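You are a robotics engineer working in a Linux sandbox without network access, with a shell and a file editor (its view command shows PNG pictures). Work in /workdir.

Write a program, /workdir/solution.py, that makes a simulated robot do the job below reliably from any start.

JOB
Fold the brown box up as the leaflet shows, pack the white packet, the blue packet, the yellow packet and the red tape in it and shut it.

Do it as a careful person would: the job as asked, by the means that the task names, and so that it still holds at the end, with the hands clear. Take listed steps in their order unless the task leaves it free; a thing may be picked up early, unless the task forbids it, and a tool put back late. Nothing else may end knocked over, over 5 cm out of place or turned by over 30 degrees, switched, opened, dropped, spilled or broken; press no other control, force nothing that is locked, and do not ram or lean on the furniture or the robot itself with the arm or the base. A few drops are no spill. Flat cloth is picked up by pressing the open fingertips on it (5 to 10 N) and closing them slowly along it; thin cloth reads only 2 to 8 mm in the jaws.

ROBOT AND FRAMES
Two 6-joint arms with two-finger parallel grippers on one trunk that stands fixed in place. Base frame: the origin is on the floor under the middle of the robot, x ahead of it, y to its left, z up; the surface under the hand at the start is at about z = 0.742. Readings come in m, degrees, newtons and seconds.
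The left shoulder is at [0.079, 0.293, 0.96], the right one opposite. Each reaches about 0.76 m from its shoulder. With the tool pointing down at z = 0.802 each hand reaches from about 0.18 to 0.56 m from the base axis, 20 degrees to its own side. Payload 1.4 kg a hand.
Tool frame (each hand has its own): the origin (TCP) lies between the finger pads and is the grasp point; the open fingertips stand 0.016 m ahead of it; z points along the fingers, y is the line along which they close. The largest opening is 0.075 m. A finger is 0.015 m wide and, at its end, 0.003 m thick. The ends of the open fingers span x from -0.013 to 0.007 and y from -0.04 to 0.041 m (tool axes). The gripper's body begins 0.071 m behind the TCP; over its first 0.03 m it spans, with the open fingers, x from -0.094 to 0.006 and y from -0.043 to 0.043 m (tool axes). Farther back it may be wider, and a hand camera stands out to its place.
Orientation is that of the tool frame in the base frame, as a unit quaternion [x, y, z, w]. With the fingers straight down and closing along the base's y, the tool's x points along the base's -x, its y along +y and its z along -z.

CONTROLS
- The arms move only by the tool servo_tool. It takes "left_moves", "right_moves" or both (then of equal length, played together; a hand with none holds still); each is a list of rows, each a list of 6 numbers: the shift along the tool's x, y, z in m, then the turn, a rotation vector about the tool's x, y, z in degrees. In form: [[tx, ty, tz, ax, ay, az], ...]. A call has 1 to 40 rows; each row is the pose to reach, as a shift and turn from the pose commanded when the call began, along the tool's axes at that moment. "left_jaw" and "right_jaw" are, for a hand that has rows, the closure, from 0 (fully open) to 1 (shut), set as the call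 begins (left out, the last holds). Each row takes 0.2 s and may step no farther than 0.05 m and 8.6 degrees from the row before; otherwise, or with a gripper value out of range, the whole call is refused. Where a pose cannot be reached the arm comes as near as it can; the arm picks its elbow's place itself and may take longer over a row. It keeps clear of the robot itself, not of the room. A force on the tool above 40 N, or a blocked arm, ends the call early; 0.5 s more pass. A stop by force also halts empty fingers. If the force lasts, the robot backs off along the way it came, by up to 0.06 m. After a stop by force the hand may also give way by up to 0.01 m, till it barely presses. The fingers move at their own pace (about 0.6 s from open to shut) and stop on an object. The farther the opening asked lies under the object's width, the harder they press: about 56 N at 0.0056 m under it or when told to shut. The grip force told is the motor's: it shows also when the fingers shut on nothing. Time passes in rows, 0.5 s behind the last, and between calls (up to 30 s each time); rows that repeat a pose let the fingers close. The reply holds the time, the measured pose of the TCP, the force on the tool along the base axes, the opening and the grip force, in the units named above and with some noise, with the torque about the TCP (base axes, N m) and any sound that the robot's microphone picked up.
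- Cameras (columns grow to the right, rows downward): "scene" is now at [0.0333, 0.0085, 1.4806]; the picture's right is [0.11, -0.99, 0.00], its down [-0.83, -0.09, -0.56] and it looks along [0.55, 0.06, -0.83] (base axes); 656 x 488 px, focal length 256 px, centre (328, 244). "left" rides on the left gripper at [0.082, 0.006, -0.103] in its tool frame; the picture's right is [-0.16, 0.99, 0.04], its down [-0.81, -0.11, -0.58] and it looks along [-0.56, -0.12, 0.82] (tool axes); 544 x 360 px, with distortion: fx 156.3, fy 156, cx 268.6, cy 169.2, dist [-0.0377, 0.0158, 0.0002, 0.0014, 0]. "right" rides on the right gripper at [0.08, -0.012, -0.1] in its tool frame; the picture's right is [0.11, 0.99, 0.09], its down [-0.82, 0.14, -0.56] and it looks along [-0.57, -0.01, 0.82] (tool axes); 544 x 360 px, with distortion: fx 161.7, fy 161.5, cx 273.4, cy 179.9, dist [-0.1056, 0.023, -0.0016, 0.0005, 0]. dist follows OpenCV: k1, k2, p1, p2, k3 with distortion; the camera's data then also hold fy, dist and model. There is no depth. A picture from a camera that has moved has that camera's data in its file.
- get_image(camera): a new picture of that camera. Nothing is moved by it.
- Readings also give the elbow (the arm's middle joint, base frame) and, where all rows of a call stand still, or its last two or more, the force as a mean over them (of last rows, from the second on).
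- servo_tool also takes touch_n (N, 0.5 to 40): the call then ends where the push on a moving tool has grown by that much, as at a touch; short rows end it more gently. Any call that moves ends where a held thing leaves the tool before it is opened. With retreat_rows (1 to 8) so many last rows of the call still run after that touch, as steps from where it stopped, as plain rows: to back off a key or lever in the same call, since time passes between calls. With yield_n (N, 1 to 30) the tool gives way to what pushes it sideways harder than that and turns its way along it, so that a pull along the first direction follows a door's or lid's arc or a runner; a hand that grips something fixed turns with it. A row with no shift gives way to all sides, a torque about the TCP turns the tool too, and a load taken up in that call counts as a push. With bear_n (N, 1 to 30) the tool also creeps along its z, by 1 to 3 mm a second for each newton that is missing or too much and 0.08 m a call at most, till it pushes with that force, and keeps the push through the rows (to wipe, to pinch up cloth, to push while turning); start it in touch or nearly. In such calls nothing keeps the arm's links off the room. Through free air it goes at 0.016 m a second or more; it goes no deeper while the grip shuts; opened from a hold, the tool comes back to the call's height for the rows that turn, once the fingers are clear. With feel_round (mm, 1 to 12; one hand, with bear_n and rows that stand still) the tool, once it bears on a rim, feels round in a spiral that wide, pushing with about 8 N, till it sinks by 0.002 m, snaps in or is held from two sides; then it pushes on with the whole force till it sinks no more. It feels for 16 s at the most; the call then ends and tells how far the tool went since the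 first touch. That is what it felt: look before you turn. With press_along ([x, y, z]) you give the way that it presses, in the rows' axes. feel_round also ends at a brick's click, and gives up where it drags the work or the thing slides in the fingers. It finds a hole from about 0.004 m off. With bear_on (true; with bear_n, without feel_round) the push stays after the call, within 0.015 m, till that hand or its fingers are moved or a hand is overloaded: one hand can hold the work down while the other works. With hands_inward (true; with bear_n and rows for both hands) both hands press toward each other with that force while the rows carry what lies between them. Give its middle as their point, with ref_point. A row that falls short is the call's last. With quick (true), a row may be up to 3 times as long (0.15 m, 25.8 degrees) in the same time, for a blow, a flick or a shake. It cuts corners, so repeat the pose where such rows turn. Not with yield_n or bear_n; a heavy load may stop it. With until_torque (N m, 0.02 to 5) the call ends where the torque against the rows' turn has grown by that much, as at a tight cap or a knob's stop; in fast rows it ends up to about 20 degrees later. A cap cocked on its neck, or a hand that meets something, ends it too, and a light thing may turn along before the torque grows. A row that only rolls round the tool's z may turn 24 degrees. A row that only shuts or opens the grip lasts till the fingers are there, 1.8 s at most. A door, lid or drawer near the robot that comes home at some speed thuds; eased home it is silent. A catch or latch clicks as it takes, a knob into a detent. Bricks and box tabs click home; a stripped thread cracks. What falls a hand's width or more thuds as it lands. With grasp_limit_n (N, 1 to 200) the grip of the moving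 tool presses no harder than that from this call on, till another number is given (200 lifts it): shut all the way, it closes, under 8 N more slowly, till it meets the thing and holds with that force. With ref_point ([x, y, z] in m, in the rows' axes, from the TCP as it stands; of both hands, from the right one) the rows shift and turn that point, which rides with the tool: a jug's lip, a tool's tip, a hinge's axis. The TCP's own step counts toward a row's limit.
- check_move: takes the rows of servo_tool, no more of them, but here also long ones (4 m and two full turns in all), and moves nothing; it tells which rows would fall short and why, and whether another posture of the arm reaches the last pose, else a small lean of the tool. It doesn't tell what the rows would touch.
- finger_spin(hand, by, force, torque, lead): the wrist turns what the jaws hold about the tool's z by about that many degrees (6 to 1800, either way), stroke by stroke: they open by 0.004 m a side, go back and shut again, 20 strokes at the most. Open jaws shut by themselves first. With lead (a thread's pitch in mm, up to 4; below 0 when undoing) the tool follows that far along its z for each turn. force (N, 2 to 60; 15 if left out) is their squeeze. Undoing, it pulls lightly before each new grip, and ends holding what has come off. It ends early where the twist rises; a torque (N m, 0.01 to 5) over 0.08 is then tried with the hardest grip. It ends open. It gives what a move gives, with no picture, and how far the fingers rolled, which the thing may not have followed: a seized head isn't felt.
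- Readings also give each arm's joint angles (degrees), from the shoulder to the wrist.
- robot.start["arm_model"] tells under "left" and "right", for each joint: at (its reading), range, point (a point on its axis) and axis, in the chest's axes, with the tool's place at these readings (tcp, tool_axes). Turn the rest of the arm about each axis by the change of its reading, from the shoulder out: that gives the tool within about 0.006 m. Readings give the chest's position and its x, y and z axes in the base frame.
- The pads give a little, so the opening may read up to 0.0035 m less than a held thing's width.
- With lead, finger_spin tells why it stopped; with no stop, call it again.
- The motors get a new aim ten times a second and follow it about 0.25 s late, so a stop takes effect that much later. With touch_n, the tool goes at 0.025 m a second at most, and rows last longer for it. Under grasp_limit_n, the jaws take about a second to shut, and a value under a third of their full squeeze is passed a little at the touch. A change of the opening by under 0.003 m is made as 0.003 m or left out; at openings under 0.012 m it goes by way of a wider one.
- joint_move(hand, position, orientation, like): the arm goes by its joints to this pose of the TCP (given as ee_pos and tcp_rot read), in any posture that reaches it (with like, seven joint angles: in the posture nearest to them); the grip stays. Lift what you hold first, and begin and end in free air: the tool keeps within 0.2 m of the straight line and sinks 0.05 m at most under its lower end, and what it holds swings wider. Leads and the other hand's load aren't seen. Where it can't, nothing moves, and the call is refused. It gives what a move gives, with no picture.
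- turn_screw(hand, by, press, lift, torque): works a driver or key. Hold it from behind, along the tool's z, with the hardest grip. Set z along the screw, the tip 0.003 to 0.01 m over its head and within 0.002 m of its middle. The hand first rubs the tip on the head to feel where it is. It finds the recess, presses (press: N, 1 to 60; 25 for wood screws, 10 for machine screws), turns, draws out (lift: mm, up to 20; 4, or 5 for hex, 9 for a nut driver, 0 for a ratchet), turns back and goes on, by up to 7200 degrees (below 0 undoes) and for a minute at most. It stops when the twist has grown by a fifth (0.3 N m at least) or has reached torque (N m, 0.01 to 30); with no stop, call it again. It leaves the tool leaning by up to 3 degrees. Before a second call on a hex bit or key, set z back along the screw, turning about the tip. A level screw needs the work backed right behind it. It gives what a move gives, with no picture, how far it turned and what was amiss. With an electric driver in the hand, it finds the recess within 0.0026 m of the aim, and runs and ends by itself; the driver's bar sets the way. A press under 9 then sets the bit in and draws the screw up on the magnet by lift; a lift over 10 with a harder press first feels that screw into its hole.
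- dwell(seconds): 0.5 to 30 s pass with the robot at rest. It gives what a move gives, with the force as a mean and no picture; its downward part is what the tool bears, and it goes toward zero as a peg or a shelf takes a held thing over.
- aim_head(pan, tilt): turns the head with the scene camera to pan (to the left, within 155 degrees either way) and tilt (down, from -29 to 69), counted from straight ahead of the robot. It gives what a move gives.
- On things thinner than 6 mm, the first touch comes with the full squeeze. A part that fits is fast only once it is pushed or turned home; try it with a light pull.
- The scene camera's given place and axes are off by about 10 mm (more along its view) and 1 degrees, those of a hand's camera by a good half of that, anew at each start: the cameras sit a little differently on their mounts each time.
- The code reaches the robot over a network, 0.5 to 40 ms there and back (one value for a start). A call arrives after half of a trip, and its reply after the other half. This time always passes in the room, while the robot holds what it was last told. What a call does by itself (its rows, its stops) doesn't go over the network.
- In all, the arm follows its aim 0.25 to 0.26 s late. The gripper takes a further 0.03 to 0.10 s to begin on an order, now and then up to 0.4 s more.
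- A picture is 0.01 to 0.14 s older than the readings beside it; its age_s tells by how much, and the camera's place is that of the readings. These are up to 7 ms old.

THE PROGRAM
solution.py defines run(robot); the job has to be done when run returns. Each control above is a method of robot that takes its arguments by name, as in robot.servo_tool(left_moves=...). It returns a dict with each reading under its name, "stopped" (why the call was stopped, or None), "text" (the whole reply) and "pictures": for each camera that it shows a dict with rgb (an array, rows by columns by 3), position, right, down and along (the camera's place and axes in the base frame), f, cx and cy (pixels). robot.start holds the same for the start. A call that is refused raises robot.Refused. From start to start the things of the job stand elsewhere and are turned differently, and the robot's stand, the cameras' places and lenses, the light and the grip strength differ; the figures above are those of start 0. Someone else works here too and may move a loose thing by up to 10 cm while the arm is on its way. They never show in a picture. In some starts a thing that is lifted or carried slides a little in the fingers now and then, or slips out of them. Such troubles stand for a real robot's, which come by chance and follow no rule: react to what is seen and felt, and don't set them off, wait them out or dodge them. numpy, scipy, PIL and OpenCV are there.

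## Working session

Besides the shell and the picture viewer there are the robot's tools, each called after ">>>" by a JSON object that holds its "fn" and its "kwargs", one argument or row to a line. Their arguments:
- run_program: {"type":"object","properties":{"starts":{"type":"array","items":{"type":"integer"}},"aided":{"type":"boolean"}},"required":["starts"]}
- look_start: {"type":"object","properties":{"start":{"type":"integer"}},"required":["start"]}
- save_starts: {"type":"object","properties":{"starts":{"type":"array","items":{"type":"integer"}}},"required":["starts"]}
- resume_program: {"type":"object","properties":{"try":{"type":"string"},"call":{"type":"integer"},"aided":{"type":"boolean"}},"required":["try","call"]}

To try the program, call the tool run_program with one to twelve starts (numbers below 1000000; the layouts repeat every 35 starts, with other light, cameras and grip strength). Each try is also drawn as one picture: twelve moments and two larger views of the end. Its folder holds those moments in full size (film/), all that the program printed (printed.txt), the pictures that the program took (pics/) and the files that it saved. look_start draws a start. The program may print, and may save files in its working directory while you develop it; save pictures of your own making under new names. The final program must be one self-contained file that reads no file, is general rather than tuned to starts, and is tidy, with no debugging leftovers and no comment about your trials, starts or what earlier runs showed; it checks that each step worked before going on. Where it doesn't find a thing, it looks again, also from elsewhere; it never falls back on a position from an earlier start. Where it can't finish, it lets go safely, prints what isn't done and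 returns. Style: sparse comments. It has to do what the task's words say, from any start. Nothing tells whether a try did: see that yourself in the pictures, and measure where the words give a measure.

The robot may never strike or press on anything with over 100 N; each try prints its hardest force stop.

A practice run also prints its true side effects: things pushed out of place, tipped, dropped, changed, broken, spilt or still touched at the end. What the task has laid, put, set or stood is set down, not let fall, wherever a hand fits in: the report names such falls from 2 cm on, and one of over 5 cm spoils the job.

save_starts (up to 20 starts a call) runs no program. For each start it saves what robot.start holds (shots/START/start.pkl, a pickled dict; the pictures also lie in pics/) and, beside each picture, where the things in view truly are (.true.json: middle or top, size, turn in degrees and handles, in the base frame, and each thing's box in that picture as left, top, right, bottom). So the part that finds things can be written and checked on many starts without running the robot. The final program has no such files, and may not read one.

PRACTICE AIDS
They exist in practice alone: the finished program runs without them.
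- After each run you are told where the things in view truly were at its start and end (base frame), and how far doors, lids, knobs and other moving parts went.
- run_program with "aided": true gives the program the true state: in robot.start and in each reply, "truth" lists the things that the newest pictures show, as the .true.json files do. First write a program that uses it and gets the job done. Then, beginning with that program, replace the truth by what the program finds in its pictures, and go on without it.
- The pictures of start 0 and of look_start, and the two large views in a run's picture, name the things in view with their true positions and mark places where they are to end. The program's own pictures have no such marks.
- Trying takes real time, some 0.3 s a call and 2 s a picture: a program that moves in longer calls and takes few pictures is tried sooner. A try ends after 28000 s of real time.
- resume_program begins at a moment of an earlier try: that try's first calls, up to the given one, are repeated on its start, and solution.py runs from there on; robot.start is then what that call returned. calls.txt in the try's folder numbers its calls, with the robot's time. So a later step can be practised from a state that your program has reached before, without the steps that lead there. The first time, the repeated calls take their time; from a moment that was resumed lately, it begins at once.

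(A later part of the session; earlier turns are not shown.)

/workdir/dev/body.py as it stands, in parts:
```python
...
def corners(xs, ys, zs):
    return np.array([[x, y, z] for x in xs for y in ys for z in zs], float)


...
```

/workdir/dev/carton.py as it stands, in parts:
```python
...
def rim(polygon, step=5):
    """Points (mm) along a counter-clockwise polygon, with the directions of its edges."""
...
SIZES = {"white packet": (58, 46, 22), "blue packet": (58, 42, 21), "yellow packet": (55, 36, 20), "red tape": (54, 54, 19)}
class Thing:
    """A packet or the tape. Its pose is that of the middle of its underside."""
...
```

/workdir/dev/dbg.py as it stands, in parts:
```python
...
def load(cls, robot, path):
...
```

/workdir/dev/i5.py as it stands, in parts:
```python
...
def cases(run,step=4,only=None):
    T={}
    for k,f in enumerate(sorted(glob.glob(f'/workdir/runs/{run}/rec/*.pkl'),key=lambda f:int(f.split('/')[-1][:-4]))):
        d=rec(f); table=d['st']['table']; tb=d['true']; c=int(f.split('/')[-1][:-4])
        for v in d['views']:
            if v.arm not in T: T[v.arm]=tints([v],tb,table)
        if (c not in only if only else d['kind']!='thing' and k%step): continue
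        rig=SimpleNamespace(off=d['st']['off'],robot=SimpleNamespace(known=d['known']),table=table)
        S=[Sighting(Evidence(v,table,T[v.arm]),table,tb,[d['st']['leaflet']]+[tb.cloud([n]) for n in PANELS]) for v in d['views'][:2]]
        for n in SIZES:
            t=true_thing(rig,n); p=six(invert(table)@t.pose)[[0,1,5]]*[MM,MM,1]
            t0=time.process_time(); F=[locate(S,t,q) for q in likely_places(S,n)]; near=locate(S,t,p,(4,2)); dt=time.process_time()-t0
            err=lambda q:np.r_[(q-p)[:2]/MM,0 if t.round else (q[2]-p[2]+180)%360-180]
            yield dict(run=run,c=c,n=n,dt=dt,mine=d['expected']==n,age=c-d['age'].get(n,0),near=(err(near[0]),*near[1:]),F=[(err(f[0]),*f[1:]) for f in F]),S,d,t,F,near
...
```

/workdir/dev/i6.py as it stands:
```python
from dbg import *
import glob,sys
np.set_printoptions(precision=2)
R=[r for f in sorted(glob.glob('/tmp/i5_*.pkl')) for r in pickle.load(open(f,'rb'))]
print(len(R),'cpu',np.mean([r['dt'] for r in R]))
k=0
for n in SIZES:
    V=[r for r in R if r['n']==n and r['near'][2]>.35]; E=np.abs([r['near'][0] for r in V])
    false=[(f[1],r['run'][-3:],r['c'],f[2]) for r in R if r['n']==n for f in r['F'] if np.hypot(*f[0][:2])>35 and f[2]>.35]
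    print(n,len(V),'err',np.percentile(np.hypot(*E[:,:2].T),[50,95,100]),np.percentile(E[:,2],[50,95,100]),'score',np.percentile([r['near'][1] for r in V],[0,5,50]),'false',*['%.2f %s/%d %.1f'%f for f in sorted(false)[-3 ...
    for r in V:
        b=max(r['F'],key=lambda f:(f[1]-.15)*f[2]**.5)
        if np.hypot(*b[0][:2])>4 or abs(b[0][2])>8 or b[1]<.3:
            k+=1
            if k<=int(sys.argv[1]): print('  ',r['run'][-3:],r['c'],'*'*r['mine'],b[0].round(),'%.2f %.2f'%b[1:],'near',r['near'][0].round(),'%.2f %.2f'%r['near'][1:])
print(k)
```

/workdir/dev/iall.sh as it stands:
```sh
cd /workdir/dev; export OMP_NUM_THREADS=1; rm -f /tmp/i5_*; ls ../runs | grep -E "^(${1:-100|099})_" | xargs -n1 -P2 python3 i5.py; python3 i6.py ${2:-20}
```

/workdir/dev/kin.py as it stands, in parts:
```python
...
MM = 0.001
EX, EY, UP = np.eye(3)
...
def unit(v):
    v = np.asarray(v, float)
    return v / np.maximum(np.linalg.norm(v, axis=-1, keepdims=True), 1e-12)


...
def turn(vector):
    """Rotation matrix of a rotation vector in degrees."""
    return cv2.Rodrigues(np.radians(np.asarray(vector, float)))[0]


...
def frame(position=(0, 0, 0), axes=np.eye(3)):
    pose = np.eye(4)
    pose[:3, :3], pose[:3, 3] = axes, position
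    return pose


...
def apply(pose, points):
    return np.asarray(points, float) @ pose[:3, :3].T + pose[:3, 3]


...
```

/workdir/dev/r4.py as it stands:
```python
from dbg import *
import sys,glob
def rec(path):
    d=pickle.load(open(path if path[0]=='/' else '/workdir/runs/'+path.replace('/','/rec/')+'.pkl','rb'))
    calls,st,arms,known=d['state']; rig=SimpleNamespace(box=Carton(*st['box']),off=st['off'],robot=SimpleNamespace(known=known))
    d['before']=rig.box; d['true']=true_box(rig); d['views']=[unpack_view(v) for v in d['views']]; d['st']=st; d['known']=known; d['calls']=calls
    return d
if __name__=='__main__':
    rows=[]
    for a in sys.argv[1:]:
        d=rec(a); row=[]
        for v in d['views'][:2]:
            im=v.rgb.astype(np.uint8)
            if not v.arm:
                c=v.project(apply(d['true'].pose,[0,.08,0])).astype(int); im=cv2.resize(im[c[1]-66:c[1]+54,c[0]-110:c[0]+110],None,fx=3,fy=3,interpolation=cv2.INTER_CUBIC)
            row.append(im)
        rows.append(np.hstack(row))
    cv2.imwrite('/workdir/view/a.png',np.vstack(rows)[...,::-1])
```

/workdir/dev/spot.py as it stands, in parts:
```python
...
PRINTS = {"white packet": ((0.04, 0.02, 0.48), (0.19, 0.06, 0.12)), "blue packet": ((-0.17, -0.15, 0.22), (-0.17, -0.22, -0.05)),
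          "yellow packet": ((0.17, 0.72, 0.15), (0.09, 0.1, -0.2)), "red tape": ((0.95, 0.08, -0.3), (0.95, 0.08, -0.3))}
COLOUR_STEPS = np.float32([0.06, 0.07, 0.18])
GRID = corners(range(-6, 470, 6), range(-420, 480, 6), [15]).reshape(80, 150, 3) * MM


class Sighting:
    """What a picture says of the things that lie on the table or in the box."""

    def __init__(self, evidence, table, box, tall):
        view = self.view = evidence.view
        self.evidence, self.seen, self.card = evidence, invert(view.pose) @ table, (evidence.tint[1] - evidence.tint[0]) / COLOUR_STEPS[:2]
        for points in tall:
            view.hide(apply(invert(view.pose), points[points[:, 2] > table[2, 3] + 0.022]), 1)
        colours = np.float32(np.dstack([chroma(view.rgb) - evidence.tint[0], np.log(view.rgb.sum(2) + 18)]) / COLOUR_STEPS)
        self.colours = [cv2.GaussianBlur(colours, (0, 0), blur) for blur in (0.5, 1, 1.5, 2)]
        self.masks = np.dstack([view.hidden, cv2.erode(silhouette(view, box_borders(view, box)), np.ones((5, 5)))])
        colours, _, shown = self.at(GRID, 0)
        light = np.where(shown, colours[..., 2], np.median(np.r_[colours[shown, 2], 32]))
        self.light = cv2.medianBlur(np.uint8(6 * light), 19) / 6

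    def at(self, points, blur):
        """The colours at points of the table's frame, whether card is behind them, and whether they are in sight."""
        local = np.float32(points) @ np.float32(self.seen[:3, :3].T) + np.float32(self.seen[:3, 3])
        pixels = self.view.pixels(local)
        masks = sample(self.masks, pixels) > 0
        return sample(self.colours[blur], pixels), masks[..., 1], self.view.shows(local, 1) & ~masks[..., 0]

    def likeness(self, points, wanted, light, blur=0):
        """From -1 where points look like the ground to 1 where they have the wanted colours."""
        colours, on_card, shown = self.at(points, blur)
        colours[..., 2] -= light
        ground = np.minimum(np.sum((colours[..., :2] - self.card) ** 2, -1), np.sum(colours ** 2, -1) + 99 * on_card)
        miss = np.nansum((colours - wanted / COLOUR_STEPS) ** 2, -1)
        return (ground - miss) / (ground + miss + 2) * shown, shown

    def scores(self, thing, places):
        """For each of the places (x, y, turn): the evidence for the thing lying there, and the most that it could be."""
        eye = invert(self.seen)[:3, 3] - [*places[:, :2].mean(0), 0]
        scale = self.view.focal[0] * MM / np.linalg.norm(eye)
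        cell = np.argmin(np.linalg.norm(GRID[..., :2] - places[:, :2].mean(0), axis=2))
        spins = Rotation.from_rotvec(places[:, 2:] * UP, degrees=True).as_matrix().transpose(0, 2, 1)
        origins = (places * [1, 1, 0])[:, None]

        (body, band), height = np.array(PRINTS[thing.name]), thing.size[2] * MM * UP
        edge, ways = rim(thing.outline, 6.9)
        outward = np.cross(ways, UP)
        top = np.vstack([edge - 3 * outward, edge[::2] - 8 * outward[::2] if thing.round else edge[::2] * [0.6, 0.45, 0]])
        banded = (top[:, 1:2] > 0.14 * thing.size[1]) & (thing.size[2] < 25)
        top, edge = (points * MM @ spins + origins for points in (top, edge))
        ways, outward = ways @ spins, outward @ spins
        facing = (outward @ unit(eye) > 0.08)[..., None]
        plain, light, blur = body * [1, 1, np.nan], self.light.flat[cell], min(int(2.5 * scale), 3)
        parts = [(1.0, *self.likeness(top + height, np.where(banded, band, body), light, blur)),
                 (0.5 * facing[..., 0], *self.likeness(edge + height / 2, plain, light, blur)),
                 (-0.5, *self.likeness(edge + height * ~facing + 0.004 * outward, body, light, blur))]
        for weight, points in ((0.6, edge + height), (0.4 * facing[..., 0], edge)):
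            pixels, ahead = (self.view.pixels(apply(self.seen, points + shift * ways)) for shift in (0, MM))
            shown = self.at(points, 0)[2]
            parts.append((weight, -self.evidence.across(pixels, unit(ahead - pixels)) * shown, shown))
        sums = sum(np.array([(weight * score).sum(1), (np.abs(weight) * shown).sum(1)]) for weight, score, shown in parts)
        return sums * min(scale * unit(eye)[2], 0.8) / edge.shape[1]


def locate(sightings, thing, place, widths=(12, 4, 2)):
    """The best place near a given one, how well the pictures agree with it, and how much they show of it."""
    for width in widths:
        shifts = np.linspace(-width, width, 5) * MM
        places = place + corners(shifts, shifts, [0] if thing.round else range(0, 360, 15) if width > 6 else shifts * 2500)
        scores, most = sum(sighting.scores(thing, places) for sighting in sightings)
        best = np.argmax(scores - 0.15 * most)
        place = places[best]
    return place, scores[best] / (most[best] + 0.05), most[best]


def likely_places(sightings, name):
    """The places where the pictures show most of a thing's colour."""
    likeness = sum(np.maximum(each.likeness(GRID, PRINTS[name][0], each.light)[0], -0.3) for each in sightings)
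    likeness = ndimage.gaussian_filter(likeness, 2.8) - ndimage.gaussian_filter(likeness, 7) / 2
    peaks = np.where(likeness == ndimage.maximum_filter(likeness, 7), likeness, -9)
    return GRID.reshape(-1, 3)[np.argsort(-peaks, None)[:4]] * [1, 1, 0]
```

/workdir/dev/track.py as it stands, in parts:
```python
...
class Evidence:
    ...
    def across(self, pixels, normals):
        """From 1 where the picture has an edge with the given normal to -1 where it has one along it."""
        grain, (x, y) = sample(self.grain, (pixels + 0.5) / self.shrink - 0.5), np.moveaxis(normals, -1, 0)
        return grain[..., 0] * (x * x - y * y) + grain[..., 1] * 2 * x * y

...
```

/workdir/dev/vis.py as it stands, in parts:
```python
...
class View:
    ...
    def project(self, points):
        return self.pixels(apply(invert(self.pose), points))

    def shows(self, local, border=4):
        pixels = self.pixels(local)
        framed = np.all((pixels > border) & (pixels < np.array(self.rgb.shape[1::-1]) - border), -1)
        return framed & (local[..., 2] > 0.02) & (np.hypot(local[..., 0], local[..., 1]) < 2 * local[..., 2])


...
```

```bash
cd /workdir/dev; export OMP_NUM_THREADS=1; python3 - <<'E'
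s=open('spot.py').read()
s=s.replace('''    def likeness(self, points, wanted, light, blur=0):
        """From -1 where points look like the ground to 1 where they have the wanted colours."""''','''    def likeness(self, points, name, wanted, light, blur=0):
        """From -1 where points look like the ground or another thing to 1 where they have the wanted colours."""''')
s=s.replace('''        ground = np.minimum(np.sum((colours[..., :2] - self.card) ** 2, -1), np.sum(colours ** 2, -1) + 99 * on_card)
''','''        hues = [self.card, 1.6 * self.card] + [PRINTS[other][0][:2] / COLOUR_STEPS[:2] for other in PRINTS if other not in (name, "white packet")]
        ground = np.min([np.sum((colours[..., :2] - hue) ** 2, -1) for hue in hues] + [np.sum(colours ** 2, -1) + 99 * on_card], 0)
''')
s=s.replace("self.likeness(top + height, np","self.likeness(top + height, thing.name, np").replace("edge + height / 2, plain","edge + height / 2, thing.name, plain").replace("0.004 * outward, body","0.004 * outward, thing.name, body").replace("likeness(GRID, PRINTS","likeness(GRID, name, PRINTS")
s=s.replace("def likely_places(sightings, name):","def likely_places(sightings, name, free):").replace("np.where(likeness == ndimage.maximum_filter(likeness, 7), likeness","np.where((likeness == ndimage.maximum_filter(likeness, 7)) & free, likeness")
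open('spot.py','w').write(s)
s=open('i5.py').read()
s=s.replace("likely_places(S,n)","likely_places(S,n,free)").replace("        for n in SIZES:","        free=(cdist(apply(table,GRID.reshape(-1,3))[:,:2],d['st']['leaflet'][::2,:2]).min(1)>.025).reshape(80,150)\n        for n in SIZES:")
open('i5.py','w').write(s)
E
cat > i7.py <<'E'
from i5 import *
rows=[]
for a in sys.argv[1:]:
    run,c,n=a.split('/')
    for r,S,d,t,F,near in cases('099_start39' if run=='t39' else run if '_' in run else '100_start'+run,only=[int(c)]):
        if r['n'][0]!=n: continue
        table=d['st']['table']; row=[]; b=max(F,key=lambda f:(f[1]-.15)*f[2]**.5)
        for f,col in ((near,(0,255,0)),(b,(0,0,255))):
          th=Thing(t.name,table@frame(f[0]*[1,1,0],turn(UP*f[0][2])))
          for s in (S*2)[:2]:
            v=s.view; p=v.project(apply(th.pose,(rim(th.outline,6.9)[0]+th.size[2]*UP)*MM)); z=np.clip(70/np.ptp(p,axis=0).max(),.3,5); M=np.float32([[z,0,70-z*p[:,0].mean()],[0,z,70-z*p[:,1].mean()]])
            im=cv2.warpAffine((v.rgb*(1-.5*v.hidden[...,None])).astype(np.uint8),M,(140,140),flags=cv2.INTER_CUBIC)
            for q in p*z+M[:,2]: cv2.circle(im,tuple(map(int,np.clip(q,-9,999).round())),1,col,-1)
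            row.append(im)
        rows.append(np.hstack(row))
rows+=[0*rows[0]]*(len(rows)%2)
cv2.imwrite('/workdir/view/a.png',np.vstack([np.hstack(rows[k:k+2]) for k in range(0,len(rows),2)])[...,::-1])
E
sed -i 's/np.hypot(\*b\[0\]\[:2\])>4 or/np.hypot(*b[0][:2])>7 or/' i6.py
cat /tmp/mall.out; bash iall.sh 2>&1 | tail -40
```

```text
560 cpu 0.26068735399821424
white packet 132 err [3.   5.66 7.21] [2.5 5.  7.5] score [0.19 0.35 0.48] false 0.37 150/806 0.9 0.45 161/760 0.4 0.45 145/260 0.4
   145 326  [ -45.   87. -178.] 0.46 0.28 near [1. 4. 0.] 0.24 1.51
   149 176  [ -43. -426. -164.] 0.52 0.17 near [-2.  3. -5.] 0.38 1.19
   152 764  [  5. -21.   1.] 0.36 1.02 near [ 6. -4. -2.] 0.19 0.99
   154 297  [ 7. -6. 76.] 0.40 0.40 near [-2.  2.  5.] 0.37 0.50
   169 212  [ 1. -1. -2.] 0.25 2.10 near [ 0. -1. -2.] 0.26 2.10
blue packet 129 err [2.24 4.24 7.21] [2.5 2.5 5. ] score [0.35 0.44 0.56] false 0.37 145/326 0.4 0.43 161/773 0.4 0.43 169/461 0.4
   152 764  [  2. -15.  -0.] 0.67 0.92 near [ 4. -6.  2.] 0.56 1.06
   161 789 * [7. 1. 1.] 0.61 1.57 near [6. 1. 0.] 0.61 1.59
yellow packet 127 err [3.16 4.47 7.81] [2.5  6.75 7.5 ] score [0.19 0.26 0.39] false 0.52 154/639 0.7 0.54 152/397 0.5 0.55 145/260 0.8
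   t39 730  [  75. -202.   92.] 0.66 0.32 near [-1.  2.  0.] 0.39 1.00
   t39 763  [  24. -177.   93.] 0.68 0.17 near [3. 4. 2.] 0.25 0.42
   141 54  [-278. -353.   63.] 0.53 0.15 near [-1.  1. -2.] 0.22 0.94
   141 662  [-182. -447.  -90.] 0.46 0.59 near [-1.  2.  0.] 0.35 0.86
   145 260  [-123. -407.  162.] 0.55 0.82 near [-2.  3. -2.] 0.38 0.73
   147 55  [  -3. -493. -173.] 0.65 0.16 near [4. 0. 0.] 0.29 0.73
   147 119  [  29. -554.  -76.] 0.59 0.10 near [4. 0. 0.] 0.29 0.73
   147 181  [3. 0. 2.] 0.25 0.83 near [3. 1. 2.] 0.25 0.83
   147 252  [3. 0. 4.] 0.29 0.73 near [4. 0. 0.] 0.29 0.73
   149 122  [ -65. -550. -116.] 0.67 0.12 near [-2.  0.  2.] 0.31 0.92
   149 176  [  37. -549.   72.] 0.64 0.17 near [-3. -1.  2.] 0.30 1.03
   149 300  [  -6. -423.  -23.] 0.44 0.58 near [-3. -1.  2.] 0.40 0.73
   150 769 * [8. 1. 0.] 0.51 1.76 near [4. 1. 2.] 0.47 1.82
red tape 133 err [2.24 4.33 6.08] [0. 0. 0.] score [-0.    0.32  0.72] false 0.11 152/397 0.6 0.20 154/657 0.4 0.29 141/395 0.4
55
```

```bash
cd /workdir/dev; export OMP_NUM_THREADS=1; rm -f ../view/a.png; python3 i7.py 145/326/w 149/176/w 169/212/w 154/297/w t39/730/y 141/662/y 145/260/y 147/181/y 149/300/y 150/769/y 141/54/y 154/639/y; pgrep -af mock | head -3; cat /tmp/m0.txt | cut -c1-150 | head -40
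```

```text
15129 xargs -n1 -P2 timeout 300 python3 mock.py
15615 timeout 300 python3 mock.py 29
1 17s drags 1 carries 5 slides 0 lacks 1 ok
0 23s drags 3 carries 4 slides 1 lacks 1 ok
2 21s drags 2 carries 4 slides 0 lacks 1 ok
3 18s drags 2 carries 4 slides 0 lacks 1 ok
5 16s drags 1 carries 4 slides 0 lacks 1 ok
4 19s drags 1 carries 4 slides 0 lacks 1 ok
6 20s drags 3 carries 5 slides 1 lacks 1 ok
7 21s drags 2 carries 4 slides 0 lacks 1 ok
8 17s drags 2 carries 4 slides 0 lacks 1 ok
9 17s drags 1 carries 4 slides 0 lacks 1 ok
10 20s drags 2 carries 4 slides 0 lacks 1 ok
11 28s drags 2 carries 4 slides 0 lacks 1 ok
12 18s drags 1 carries 4 slides 0 lacks 1 ok
14 22s drags 1 carries 4 slides 1 lacks 2 ok
13 32s drags 4 carries 4 slides 0 lacks 1 ok
15 22s drags 2 carries 4 slides 0 lacks 1 ok
17 147s drags 6 carries 7 slides 3 lacks 1 ok
18 40s drags 2 carries 4 slides 0 lacks 1 ok
16 212s drags 7 carries 11 slides 1 lacks 4 ok
19 38s drags 2 carries 4 slides 0 lacks 1 ok
20 38s drags 1 carries 4 slides 0 lacks 1 ok
21 31s drags 1 carries 4 slides 1 lacks 1 ok
22 43s drags 3 carries 5 slides 0 lacks 1 ok
23 54s drags 3 carries 4 slides 0 lacks 1 ok
24 42s drags 1 carries 4 slides 0 lacks 1 ok
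25 48s drags 2 carries 4 slides 0 lacks 1 ok
26 47s drags 2 carries 4 slides 0 lacks 1 ok
27 42s drags 4 carries 4 slides 0 lacks 1 ok
28 62s drags 4 carries 6 slides 0 lacks 1 ok
```

View /workdir/view/a.png

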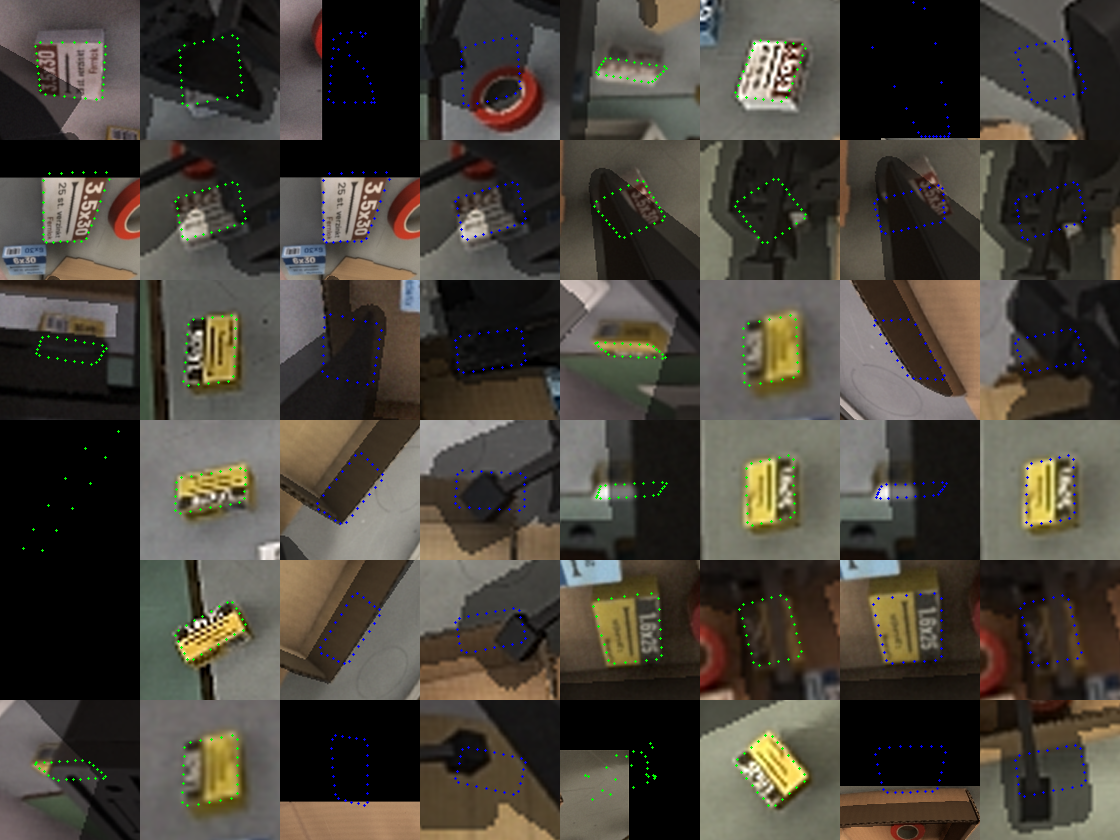

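```bash
cd /workdir/dev; export OMP_NUM_THREADS=1; python3 - <<'E'
s=open('spot.py').read()
a=s.index('        plain, light, blur'); b=s.index('def likely_places')
s=s[:a]+'''        like = partial(self.likeness, thing.name, light=self.light.flat[cell], blur=min(int(2.5 * scale), 3))
        printed, shown = like(top + height, np.where(banded[:, None], band, body))
        sides, around = (like(points, body * [1, 1, np.nan])[0] for points in (edge + height / 2, edge + height * ~facing + 0.004 * outward))
        fits = printed @ np.where(banded, 0.6, 1) + 0.5 * (sides * facing[..., 0] - np.maximum(around, 0)).sum(1)
        for weight, points in ((1, edge + height), (0.6 * facing[..., 0], edge)):
            pixels, ahead = (self.view.pixels(apply(self.seen, points + shift * ways)) for shift in (0, MM))
            fits -= (weight * (self.evidence.across(pixels, unit(ahead - pixels)) + 0.15) * self.at(points, 0)[2]).sum(1)
        return np.array([fits / len(banded), printed[:, ~banded].mean(1), shown[:, ~banded].mean(1)]) * min(scale * unit(eye)[2], 0.6) / 0.25


def locate(sightings, thing, place, widths=(12, 6, 3, 1.5)):
    """The best place near a given one: how well it fits, how like the thing it is coloured and how plainly it is seen."""
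    for width in widths:
        shifts = np.linspace(-width, width, 5) * MM
        places = place + corners(shifts, shifts, [0] if thing.round else range(0, 360, 15) if width > 6 else shifts * 1800)
        fits, colours, shown = sum(sighting.scores(thing, places) for sighting in sightings)
        best = np.argmax(fits)
        place = places[best]
    return place, fits[best] / (shown[best] + 0.2), shown[best], colours[best] / (shown[best] + 0.2)


'''+s[b:]
s=s.replace("def likeness(self, points, name, wanted","def likeness(self, name, points, wanted").replace("likeness(GRID, name,","likeness(name, GRID,").replace("top[:, 1:2] > 0.14","top[:, 1] > 0.14")
s=s.replace("the evidence for the thing lying there, and the most that it could be.","how well the thing fits, how its body's colour does, and how much of that shows.")
open('spot.py','w').write(s)
E
cat > i6.py <<'E'
from dbg import *
import glob,sys
np.set_printoptions(precision=2)
R=[r for f in sorted(glob.glob('/tmp/i5_*.pkl')) for r in pickle.load(open(f,'rb'))]
print(len(R),'cpu',np.mean([r['dt'] for r in R]))
k=0
for n in SIZES:
    V=[r for r in R if r['n']==n and r['near'][2]>.5 and r['age']<20]; E=np.abs([r['near'][0] for r in V])
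    false=[(f[1],f[2],f[3],r['run'][-3:],r['c']) for r in R if r['n']==n for f in r['F'] if np.hypot(*f[0][:2])>35 and f[3]>.2]
    print(n,len(V),'err',np.percentile(np.hypot(*E[:,:2].T),[50,95,100]),np.percentile(E[:,2],[50,95,100]),'fit',np.percentile([r['near'][1] for r in V],[0,5,50]),'col',np.percentile([r['near'][3] for r in V],[0,5,50]),'false',*['%.2f %.1f %.2f %s/%d;'%f for f in sorted(false)[-3:]])
    for r in V:
        b=max(r['F'],key=lambda f:f[1]+f[3])
        if np.hypot(*b[0][:2])>7 or abs(b[0][2])>8 or b[1]<.5 or b[3]<.3:
            k+=1
            if k<=int(sys.argv[1]): print('  ',r['run'][-3:],r['c'],'*'*r['mine'],b[0].round(),'%.2f %.1f %.2f'%b[1:],'near',r['near'][0].round(),'%.2f %.1f %.2f'%r['near'][1:])
print(k)
E
sed -i 's/(f\[1\]-.15)\*f\[2\]\*\*.5/f[1]+f[3]/' i7.py;  bash iall.sh 2>&1 | tail -40; tail -6 /tmp/mall.out
```

```text
560 cpu 0.28835212042678565
white packet 131 err [2.83 4.47 7.21] [1.8 3.6 5.4] fit [0.1  0.42 0.64] col [-0.14  0.27  0.52] false 0.36 0.8 0.36 161/510; 0.43 0.7 0.33 159/309; 0.50 2.0 0.25 161/789;
   145 326  [-45.  95.  23.] 0.36 0.0 0.00 near [2. 3. 0.] 0.23 2.0 -0.12
   147 55  [ 1. -1.  6.] 0.38 1.2 0.32 near [ 4.  1. -4.] 0.37 1.2 0.34
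   149 176  [   9.   25. -179.] 0.17 1.5 0.39 near [0. 3. 2.] 0.48 1.6 0.43
   150 57  [-1. -1.  0.] 0.43 1.2 0.27 near [-1.  0.  2.] 0.43 1.2 0.27
   150 125  [-1. -1.  1.] 0.43 1.2 0.27 near [-1.  0.  2.] 0.43 1.2 0.27
   150 179  [-1. -1.  0.] 0.45 1.2 0.29 near [-1.  0.  0.] 0.45 1.2 0.29
   150 244  [-1. -1.  1.] 0.42 1.2 0.25 near [0. 0. 2.] 0.43 1.2 0.27
   150 316  [-1. -1.  2.] 0.43 1.2 0.27 near [0. 0. 2.] 0.42 1.2 0.28
   150 468  [-0.  0.  1.] 0.42 1.2 0.28 near [0. 0. 2.] 0.42 1.2 0.28
   150 536  [-1. -1.  2.] 0.41 1.2 0.27 near [-1.  0.  2.] 0.40 1.2 0.27
   150 596  [-1. -1.  1.] 0.42 1.2 0.28 near [-1.  0.  0.] 0.42 1.2 0.28
   150 666  [-0. -1.  1.] 0.43 1.2 0.28 near [0. 0. 2.] 0.43 1.2 0.28
   150 711  [-0. -1.  1.] 0.48 1.2 0.36 near [0. 0. 2.] 0.48 1.2 0.36
   152 55  [-2.  4. -5.] 0.43 1.3 0.31 near [-2.  4. -4.] 0.41 1.3 0.29
   152 695  [ 1. -3. 17.] 0.45 0.9 0.53 near [ 2.  3. -2.] 0.59 0.8 0.59
   152 710 * [-315. -338.    7.] 0.17 1.5 0.60 near [-2.  4.  0.] 0.36 3.2 0.00
   152 750  [0. 2. 0.] 0.55 2.4 0.28 near [0. 1. 0.] 0.65 2.4 0.39
   152 764  [  1. -18.   7.] 0.44 1.4 0.34 near [ 4. -6.  0.] 0.10 1.4 0.12
   161 763 * [ 1. -0. -1.] 0.42 3.2 0.06 near [ 1.  0. -2.] 0.43 3.2 0.07
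   169 212  [  16.   54. -151.] 0.28 0.0 0.00 near [ 0. -1. -2.] 0.27 2.5 -0.14
blue packet 129 err [2.24 4.24 6.71] [1.8 3.6 5.4] fit [0.43 0.62 0.82] col [0.25 0.47 0.61] false 0.20 1.1 0.21 154/657; 0.28 1.2 0.24 150/758; 0.31 1.2 0.29 150/743;
yellow packet 127 err [3.   4.24 7.81] [1.8 5.4 7.2] fit [0.15 0.27 0.49] col [-0.22  0.06  0.37] false 0.23 0.7 0.27 159/476; 0.33 0.7 0.34 159/240; 0.39 0.7 0.34 159/608;
red tape 130 err [2.   4.37 6.08] [0. 0. 0.] fit [-0.07  0.43  1.06] col [-0.17 -0.04  0.6 ] false
109
29 71s drags 6 carries 6 slides 1 lacks 2 ok
30 36s drags 3 carries 4 slides 0 lacks 1 ok
31 22s drags 2 carries 4 slides 0 lacks 1 ok
32 25s drags 1 carries 4 slides 0 lacks 1 ok
33 65s drags 6 carries 5 slides 6 lacks 1 ok
34 24s drags 2 carries 4 slides 0 lacks 1 ok
```

```bash
cd /workdir/dev; export OMP_NUM_THREADS=1; python3 - <<'E'
s=open('spot.py').read()
a=s.index('        colours[..., 2] -= light'); b=s.index('    def scores')
s=s[:a]+'''        colours[..., 2] -= light
        wanted = wanted / COLOUR_STEPS
        rivals = [self.card] + [PRINTS[other][0] / COLOUR_STEPS for other in PRINTS if other not in (name, "white packet")]
        ground = np.min([off_hue(colours, hue) for hue in rivals] + [np.sum(colours ** 2, -1) + 99 * on_card], 0)
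        miss = off_hue(colours, wanted) + np.fmax(np.abs(colours[..., 2] - wanted[..., 2]) - 2 - 2 * on_card, 0) ** 2
        return (ground - miss) / (ground + miss + 2) * shown, shown

'''+s[b:]
s=s.replace("0.07, 0.18])","0.07, 0.12])")
s=s.replace('''class Sighting:''','''def off_hue(colours, hue):
    """How far colours are from a hue, which may be paler or stronger."""
    (x, y), (u, v) = np.moveaxis(colours[..., :2], -1, 0), np.moveaxis(hue[..., :2], -1, 0)
    share = np.clip((x * u + y * v) / (u * u + v * v), 0.65, 1.6)
    return (x - share * u) ** 2 + (y - share * v) ** 2


class Sighting:''')
open('spot.py','w').write(s)
E
sed -i 's/b\[1\]<.5 or b\[3\]<.3/b[1]<.45 or b[3]<.3/' i6.py; bash iall.sh 2>&1 | tail -40
```

```text
560 cpu 0.23301909792678568
white packet 131 err [2.24 5.05 7.81] [1.8 7.2 7.2] fit [-0.84 -0.58 -0.5 ] col [-0.94 -0.93 -0.85] false 0.31 2.4 0.50 154/628;
   t39 562  [-198. -514.  -57.] 0.13 0.0 0.00 near [1. 2. 2.] -0.57 1.2 -0.85
   t39 618  [-101. -740.  157.] 0.10 0.0 0.00 near [1. 2. 2.] -0.57 1.2 -0.85
   t39 697  [ 51. 116.  69.] 1.07 0.0 0.00 near [1. 3. 2.] -0.48 2.1 -0.90
   t39 700 * [ -38. -331.  -84.] 0.63 0.0 0.00 near [1. 3. 2.] -0.49 2.5 -0.92
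   t39 711 * [   3. -182.  -73.] 0.42 0.0 0.00 near [ 5.  3. -2.] -0.33 2.4 -0.91
   t39 730  [   4. -188.  107.] 0.53 0.0 0.00 near [3. 3. 0.] -0.37 2.4 -0.91
   t39 735  [307. 265. -89.] 0.88 0.0 0.00 near [4. 2. 0.] -0.43 1.3 -0.85
   t39 748  [   4. -188.  107.] 0.52 0.0 0.00 near [3. 1. 0.] -0.54 1.6 -0.88
   t39 751  [ 107. -388.  129.] 0.70 0.0 0.00 near [3. 2. 0.] -0.46 1.3 -0.85
   t39 763  [ 116. -161.   93.] 0.76 0.0 0.00 near [ 1.  1. -2.] -0.39 3.0 -0.93
   141 54  [239. -68.  14.] 0.14 0.0 0.00 near [2. 2. 2.] -0.51 2.7 -0.92
   141 125  [ 256. -325.   91.] 0.35 0.0 0.00 near [2. 2. 0.] -0.47 1.2 -0.84
   141 202  [  75. -460.  -40.] 0.16 0.0 0.00 near [2. 2. 2.] -0.47 1.2 -0.84
   141 268  [133. -47. -20.] 0.04 0.0 0.00 near [2. 2. 0.] -0.41 3.6 -0.94
   141 329  [266.  10. -68.] 0.18 0.0 0.00 near [2. 2. 2.] -0.46 1.2 -0.84
   141 395  [255. -33. -20.] 0.18 0.0 0.00 near [2. 2. 0.] -0.47 1.2 -0.84
   141 470  [ -61. -611. -108.] 0.40 0.0 0.00 near [2. 2. 2.] -0.46 1.2 -0.84
   141 540  [ 280. -723.  -67.] 0.23 0.0 0.00 near [2. 2. 2.] -0.46 1.2 -0.84
   141 608  [  61. -730.  -58.] 0.18 0.0 0.00 near [2. 2. 0.] -0.46 1.2 -0.84
   141 662  [ 246. -722.  -76.] 0.05 0.0 0.00 near [2. 2. 0.] -0.47 1.2 -0.84
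blue packet 129 err [2.24 4.79 6.71] [1.8 3.6 7.2] fit [-0.59 -0.5  -0.36] col [-0.91 -0.89 -0.81] false
yellow packet 125 err [2.24 5.   8.49] [1.8 3.6 7.2] fit [-0.53 -0.39 -0.32] col [-0.92 -0.91 -0.83] false 0.35 1.2 0.61 159/50; 0.38 0.7 0.59 159/476; 0.39 0.7 0.64 159/240;
red tape 130 err [2.24 5.05 6.71] [0. 0. 0.] fit [-0.63 -0.25 -0.  ] col [-0.88 -0.83 -0.73] false
513
```

```bash
cd /workdir/dev; sed -i 's/np.r_\[colours\[shown, 2\], 32\]/np.r_[colours[shown, 2], 48]/; s/np.uint8(6 \* light), 19) \/ 6/np.uint8(4 * light), 19) \/ 4/' spot.py;  bash iall.sh "100|099" 14 2>&1 | tail -40
```

```text
560 cpu 0.2304653363357143
white packet 131 err [2.83 5.24 7.07] [1.8 5.4 7.2] fit [0.13 0.45 0.67] col [0.25 0.31 0.58] false 0.59 0.6 0.48 145/326; 0.62 0.5 0.38 t39/697; 0.63 0.5 0.48 159/309;
   145 125  [-219.  190.  -86.] 0.39 1.2 0.29 near [1. 1. 0.] 0.67 1.1 0.52
   145 196  [-230. -192. -104.] 0.47 1.5 0.56 near [1. 1. 0.] 0.70 1.1 0.51
   145 260  [-241. -244. -111.] 0.18 1.5 0.56 near [1. 1. 0.] 0.66 1.1 0.53
   145 326  [-215.  201.   83.] 0.59 0.6 0.48 near [2. 4. 2.] 0.55 2.0 0.39
   145 412  [-226. -315.   92.] 0.35 1.5 0.45 near [1. 1. 0.] 0.67 1.1 0.52
   145 476  [-227.   99.  -92.] 0.40 1.3 0.43 near [1. 1. 0.] 0.66 1.1 0.52
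   145 532  [-227.   99.  -91.] 0.40 1.3 0.43 near [1. 1. 0.] 0.68 1.1 0.52
   147 55  [-326.  187.  137.] 0.42 1.0 0.33 near [ 4.  1. -4.] 0.35 1.2 0.34
   149 176  [   9.   25. -179.] 0.29 1.5 0.51 near [ 0.  2. -2.] 0.58 1.6 0.55
   150 468  [-2. -1.  4.] 0.45 1.2 0.35 near [-2. -1.  4.] 0.45 1.2 0.34
   150 536  [-2. -2.  6.] 0.44 1.2 0.36 near [-2. -1.  4.] 0.44 1.2 0.32
   150 666  [-2. -2.  6.] 0.45 1.2 0.36 near [-2. -1.  4.] 0.44 1.2 0.32
   150 743  [ 3. -0.  4.] 0.51 1.2 0.30 near [3. 0. 5.] 0.51 1.2 0.32
   150 758  [3. 0. 5.] 0.50 1.2 0.30 near [3. 0. 5.] 0.50 1.2 0.31
blue packet 129 err [2.24 4.24 6.71] [1.8 3.6 5.4] fit [0.67 0.78 0.98] col [0.55 0.66 0.75] false 0.27 0.7 0.28 154/684; 0.34 1.2 0.35 150/758; 0.34 1.2 0.35 150/743;
yellow packet 127 err [2.24 4.47 7.81] [1.8 3.6 5.4] fit [0.24 0.57 0.73] col [0.23 0.46 0.68] false 0.49 0.7 0.53 159/608; 0.57 0.2 0.43 154/512; 0.76 0.3 0.46 154/452;
red tape 130 err [2.12 4.12 6.08] [0. 0. 0.] fit [0.08 0.8  1.25] col [0.16 0.39 0.78] false
49
```

```bash
cd /workdir/dev; export OMP_NUM_THREADS=1; rm -f ../view/a.png; python3 i7.py 145/125/w 145/196/w 145/326/w 145/476/w 147/55/w 149/176/w 150/666/w 159/309/w 159/608/y 154/452/y; python3 i6.py 100 | grep -v -E '^   (150|145) ' | cut -c1-110
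```

```text
560 cpu 0.2304653363357143
white packet 131 err [2.83 5.24 7.07] [1.8 5.4 7.2] fit [0.13 0.45 0.67] col [0.25 0.31 0.58] false 0.59 0.6 0
   147 55  [-326.  187.  137.] 0.42 1.0 0.33 near [ 4.  1. -4.] 0.35 1.2 0.34
   149 176  [   9.   25. -179.] 0.29 1.5 0.51 near [ 0.  2. -2.] 0.58 1.6 0.55
   152 55  [-304.   27. -166.] 0.41 1.5 0.56 near [-1.  4. -5.] 0.44 1.3 0.35
   152 112  [-304.   27. -165.] 0.44 1.5 0.57 near [-2.  5. -4.] 0.62 1.1 0.47
   152 177  [-303.   27. -167.] 0.43 1.5 0.55 near [-1.  4. -5.] 0.62 1.1 0.51
   152 246  [-304.   27. -165.] 0.44 1.5 0.58 near [-1.  4. -5.] 0.62 1.1 0.51
   152 306  [-302.  129.   47.] 0.47 1.7 0.38 near [-2.  5. -4.] 0.62 1.1 0.48
   152 514  [-304.   27. -165.] 0.44 1.5 0.58 near [-1.  4. -5.] 0.61 1.1 0.51
   152 578  [-304.   27. -165.] 0.47 1.5 0.60 near [-1.  4. -5.] 0.62 1.1 0.51
   152 640  [-304.   27. -165.] 0.48 1.5 0.60 near [-1.  4. -5.] 0.62 1.1 0.52
   152 695  [-95.  41. 105.] 0.54 1.9 0.57 near [4. 2. 0.] 0.63 0.9 0.64
   152 726  [-171. -148. -162.] 0.31 1.5 0.52 near [ 1.  2. -2.] 0.70 1.9 0.49
   152 740  [-172.  311.   40.] 0.47 1.4 0.36 near [ 1.  2. -2.] 0.60 1.3 0.40
   152 764  [ 119. -173.   11.] 0.42 0.5 0.54 near [ 5. -5.  0.] 0.13 1.2 0.26
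   161 749  [ 5.  4. -8.] 0.63 1.5 0.67 near [ 5.  4. -7.] 0.62 1.5 0.67
   161 789  [ 7. 13. -2.] 0.64 1.8 0.53 near [5. 4. 4.] 0.76 2.0 0.55
   169 212  [-0. -1. -1.] 0.56 2.5 0.25 near [ 0. -1. -2.] 0.55 2.5 0.25
blue packet 129 err [2.24 4.24 6.71] [1.8 3.6 5.4] fit [0.67 0.78 0.98] col [0.55 0.66 0.75] false 0.27 0.7 0.
   t39 730 * [   2.   -0. -179.] 1.14 3.5 0.84 near [2. 0. 2.] 1.37 2.8 0.87
   152 740  [   2.    0. -178.] 0.90 2.1 0.81 near [2. 1. 2.] 1.15 1.5 0.80
   152 764  [  2. -15.   0.] 1.09 1.1 0.76 near [ 3. -6.  0.] 0.91 1.2 0.81
   161 792  [  1.   1. 179.] 1.06 2.0 0.77 near [1. 1. 0.] 1.07 2.0 0.81
yellow packet 127 err [2.24 4.47 7.81] [1.8 3.6 5.4] fit [0.24 0.57 0.73] col [0.23 0.46 0.68] false 0.49 0.7 
   t39 763  [  2. -13. 173.] 0.44 0.8 0.48 near [3. 4. 2.] 0.59 0.8 0.51
   141 54  [-1.  1. -1.] 0.33 1.3 0.24 near [-1.  1. -2.] 0.33 1.3 0.25
   141 662  [-184. -457.  -92.] 1.42 0.0 0.00 near [1. 2. 2.] 0.68 1.1 0.61
   149 300  [  -8. -434.  -24.] 1.56 0.0 0.00 near [-2.  0.  4.] 0.75 1.0 0.72
   152 397  [ 111. -183. -136.] 2.03 0.0 0.00 near [-2.  1.  0.] 0.73 1.4 0.71
   152 695  [   6.   12. -176.] 0.78 1.3 0.77 near [-2. -1.  2.] 1.11 0.7 0.63
   152 764  [  4. -17.   2.] 0.54 1.1 0.71 near [ 5. -6.  4.] 0.24 1.2 0.44
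   154 178  [-1.  2. -0.] 0.47 2.1 0.24 near [-1.  3.  0.] 0.47 2.1 0.23
   154 639  [ -20. -157. -122.] 1.65 0.0 0.00 near [-2.  2.  0.] 0.77 1.1 0.71
   161 126  [2. 4. 1.] 0.63 1.8 0.28 near [3. 3. 0.] 0.62 1.8 0.28
   161 292  [ 126. -389.  -72.] 1.81 0.0 0.00 near [2. 4. 2.] 0.92 1.2 0.77
   169 333  [-7.  4.  2.] 0.55 0.6 0.56 near [-6.  4.  2.] 0.55 0.6 0.56
red tape 130 err [2.12 4.12 6.08] [0. 0. 0.] fit [0.08 0.8  1.25] col [0.16 0.39 0.78] false
   152 764  [  1. -15.   0.] 0.63 2.5 0.77 near [-1. -6.  0.] 0.08 3.0 0.16
   154 642  [2. 1. 0.] 0.67 1.1 0.28 near [2. 1. 0.] 0.65 1.1 0.27
   154 672  [2. 1. 0.] 0.56 1.4 0.26 near [2. 1. 0.] 0.60 1.3 0.28
49
```

View /workdir/view/a.png

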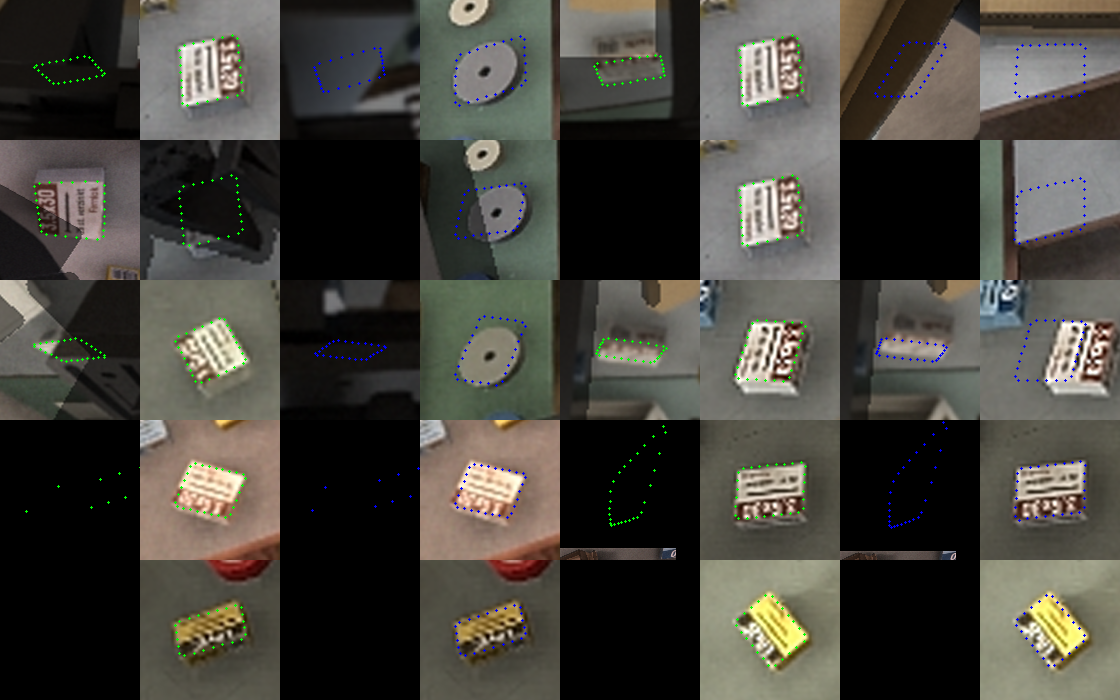

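```bash
cd /workdir/dev; export OMP_NUM_THREADS=1; python3 - <<'E'
s=open('spot.py').read()
s=s.replace("GRID = corners(range(-6, 470, 6), range(-420, 480, 6), [15]).reshape(80, 150, 3) * MM","GRID = corners(range(0, 480, 6), range(-402, 438, 6), [15]).reshape(80, 140, 3) * MM")
s=s.replace('''        colours, _, shown = self.at(GRID, 0)
        light = np.where(shown, colours[..., 2], np.median(np.r_[colours[shown, 2], 48]))
        self.light = cv2.medianBlur(np.uint8(4 * light), 19) / 4
''','''        colours, on_card, ground = self.at(GRID, 0)
        ground &= on_card | (np.hypot(colours[..., 0], colours[..., 1]) < 1)
        ground &= ndimage.morphological_gradient(colours[..., 2], 3) < 1.5
        self.light = ndimage.gaussian_filter(ground * colours[..., 2], 6) / ndimage.gaussian_filter(ground + 1e-6, 6)
''')
a=s.index('        (body, band), height'); b=s.index('def likely_places')
s=s[:a]+'''        (body, band), height = np.array(PRINTS[thing.name]), thing.size[2] * MM * UP
        edge, ways = rim(thing.outline, 6.9)
        outward = np.cross(ways, UP)
        top = np.vstack([edge - 3 * outward, edge[::2] - 8 * outward[::2] if thing.round else edge[::2] * [0.6, 0.45, 0]])
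        banded = (top[:, 1] > 0.14 * thing.size[1]) & (thing.size[2] < 25) & (not thing.round)
        border = corners(np.linspace(-0.42, 0.42, 8) * thing.size[0], 0.14 * thing.size[1] + np.array([-1.5, 2]), [0])
        top, edge, border = (points * MM @ spins + origins for points in (top, edge, border))
        ways, outward = ways @ spins, outward @ spins
        facing = (outward @ unit(eye) > 0.08)[..., None]

        like = partial(self.likeness, thing.name, light=self.light.flat[cell], blur=min(int(2.5 * scale), 3))
        printed, shown = like(top + height, np.where(banded[:, None], band, body))
        sides, around = (like(points, body * [1, 1, np.nan])[0] for points in (edge + height / 2, edge + height * ~facing + 0.004 * outward))
        fits = printed @ np.where(banded, 0.8, 1) + 0.5 * (sides * facing[..., 0] - np.maximum(around, 0)).sum(1)
        colours, _, clear = self.at(border + height, 0)
        fits += 1.5 * banded.any() * (np.tanh((colours[:, ::2, 2] - colours[:, 1::2, 2]) / 2 - 0.3) * clear[:, ::2] * clear[:, 1::2]).sum(1)
        for weight, points in ((1, edge + height), (0.6 * facing[..., 0], edge)):
            pixels, ahead = (self.view.pixels(apply(self.seen, points + shift * ways)) for shift in (0, MM))
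            fits -= (weight * (self.evidence.across(pixels, unit(ahead - pixels)) + 0.15) * self.at(points, 0)[2]).sum(1)
        return np.array([fits / len(banded), printed[:, ~banded].mean(1), shown.mean(1)]) * np.clip(5 * scale * unit(eye)[2] - 0.4, 0, 3)


def locate(sightings, thing, place, widths=(12, 6, 3, 1.5)):
    """The best place near a given one: how well it fits, how like the thing it is coloured and how plainly it is seen."""
    for width in widths:
        shifts = np.linspace(-width, width, 7 if width > 6 else 5) * MM
        places = place + corners(shifts, shifts, [0] if thing.round else range(0, 360, 15) if width > 6 else shifts * 1800)
        fits, colours, shown = sum(sighting.scores(thing, places) for sighting in sightings)
        best = np.argmax(fits)
        place = places[best]
    return place, fits[best] / (shown[best] + 0.2), shown[best], colours[best] / (shown[best] + 0.2)


'''+s[b:]
open('spot.py','w').write(s)
E
sed -i 's/80,150/80,140/' i5.py; sed -i 's/key=lambda f:f\[1\]+f\[3\]/key=lambda f:f[1]*(f[3]>.15)*(f[2]>.3)/; s/and f\[3\]>.2\]/and f[3]>.15 and f[2]>.3]/; s/b\[1\]<.45 or b\[3\]<.3/b[1]<.5 or b[3]<.2/' i6.py i7.py; bash iall.sh "100|099" 30 2>&1 | tail -40
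```

```text
560 cpu 0.32751726239642853
white packet 131 err [2.24 5.1  8.49] [1.8 3.6 5.4] fit [0.21 0.58 0.88] col [0.13 0.24 0.55] false 0.15 0.4 0.21 161/174; 0.19 1.9 0.34 141/470; 0.40 0.6 0.67 161/760;
   149 176  [   6.   18. -179.] 0.38 1.1 0.52 near [1. 2. 0.] 0.73 1.1 0.54
   152 695  [ 17.  -1. 179.] 0.37 0.7 0.53 near [3. 3. 2.] 0.77 0.6 0.72
   152 726  [  18.   -2. -180.] 0.51 2.3 0.42 near [ 1.  2. -2.] 0.96 1.6 0.59
   152 764  [  4. -19.   3.] 0.56 1.5 0.36 near [ 6. -6.  0.] 0.21 1.6 0.13
blue packet 126 err [2.24 5.   7.21] [0.  3.6 3.6] fit [0.73 0.92 1.1 ] col [0.48 0.61 0.72] false 0.42 0.8 0.24 154/718; 0.43 0.8 0.36 154/657; 0.53 1.5 0.21 154/672;
   152 764  [  2. -15.   2.] 1.27 1.0 0.73 near [ 4. -6.  2.] 1.03 1.2 0.76
   154 668 * [  1.  -0. 180.] 1.04 3.6 0.35 near [0. 0. 0.] 1.27 3.6 0.84
   161 789 * [7. 1. 1.] 1.12 2.1 0.76 near [6. 1. 0.] 1.11 2.2 0.79
   161 804  [ -0.   2. 179.] 1.16 3.6 0.68 near [0. 1. 0.] 1.10 3.6 0.85
yellow packet 126 err [2.24 4.21 7.81] [1.8 1.8 3.6] fit [0.33 0.69 0.88] col [0.2  0.39 0.65] false 0.25 0.5 0.27 159/608; 0.44 0.4 0.76 154/128; 0.46 0.4 0.47 154/57;
   t39 700  [  -0.  -12. -180.] 1.08 3.5 0.79 near [1. 1. 0.] 1.26 3.5 0.79
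   141 54  [ 1. -1. -2.] 0.41 0.9 0.21 near [ 1. -1. -2.] 0.41 0.9 0.21
   150 57  [-14.  -3. 180.] 0.78 1.0 0.65 near [ 0.  1. -2.] 0.78 0.9 0.65
   150 125  [-14.  -3. 180.] 0.78 1.0 0.65 near [ 0.  1. -2.] 0.76 0.9 0.65
   150 179  [-14.  -3. 180.] 0.77 1.0 0.65 near [ 0.  1. -2.] 0.77 0.9 0.65
   150 316  [-14.  -3. 180.] 0.78 1.0 0.65 near [ 0.  1. -2.] 0.77 0.9 0.65
   150 382  [-14.  -3. 180.] 0.98 2.4 0.83 near [0. 0. 0.] 1.20 2.2 0.83
   150 468  [-14.  -3. 180.] 0.77 1.0 0.66 near [ 0.  1. -2.] 0.78 0.9 0.65
   150 536  [-14.  -3. 180.] 0.77 1.0 0.66 near [ 0.  1. -2.] 0.77 0.9 0.65
   150 596  [-15.  -3. 180.] 0.78 1.0 0.66 near [ 0.  1. -2.] 0.78 0.9 0.65
   150 666  [ -14.   -3. -179.] 0.78 1.0 0.66 near [ 0.  1. -2.] 0.77 0.9 0.65
   150 724  [-13.  -3. 180.] 0.86 2.0 0.75 near [-1. -1.  0.] 1.15 1.4 0.88
   150 740  [-14.  -2. 180.] 0.88 2.9 0.82 near [ 0. -1.  0.] 1.02 2.7 0.81
   150 743  [ -14.   -1. -179.] 0.97 3.5 0.82 near [-1.  2. -2.] 1.08 3.4 0.83
   152 764  [  4. -17.   2.] 0.60 0.9 0.69 near [ 5. -6.  4.] 0.33 1.0 0.43
   154 57  [  2. -12. 178.] 0.83 1.0 0.62 near [-2.  1.  2.] 0.79 1.0 0.60
   154 128  [  2. -12. 178.] 0.82 1.0 0.61 near [-1.  1.  2.] 0.79 1.0 0.54
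   154 297  [  3. -10. 174.] 0.91 1.8 0.58 near [0. 2. 0.] 1.03 1.4 0.78
   154 386  [  2. -11. 177.] 0.81 1.0 0.59 near [-1.  1.  2.] 0.78 1.0 0.54
   154 452  [  2. -12. 178.] 0.81 1.0 0.61 near [-1.  1.  2.] 0.79 1.0 0.55
   154 512  [  2. -12. 178.] 0.82 1.0 0.62 near [-2.  1.  2.] 0.79 1.0 0.60
   154 586  [  2. -12. 178.] 0.81 1.0 0.61 near [-2.  1.  2.] 0.79 1.0 0.59
red tape 131 err [2.   4.12 6.08] [0. 0. 0.] fit [0.03 0.83 1.36] col [-0.02  0.38  0.77] false
44
```

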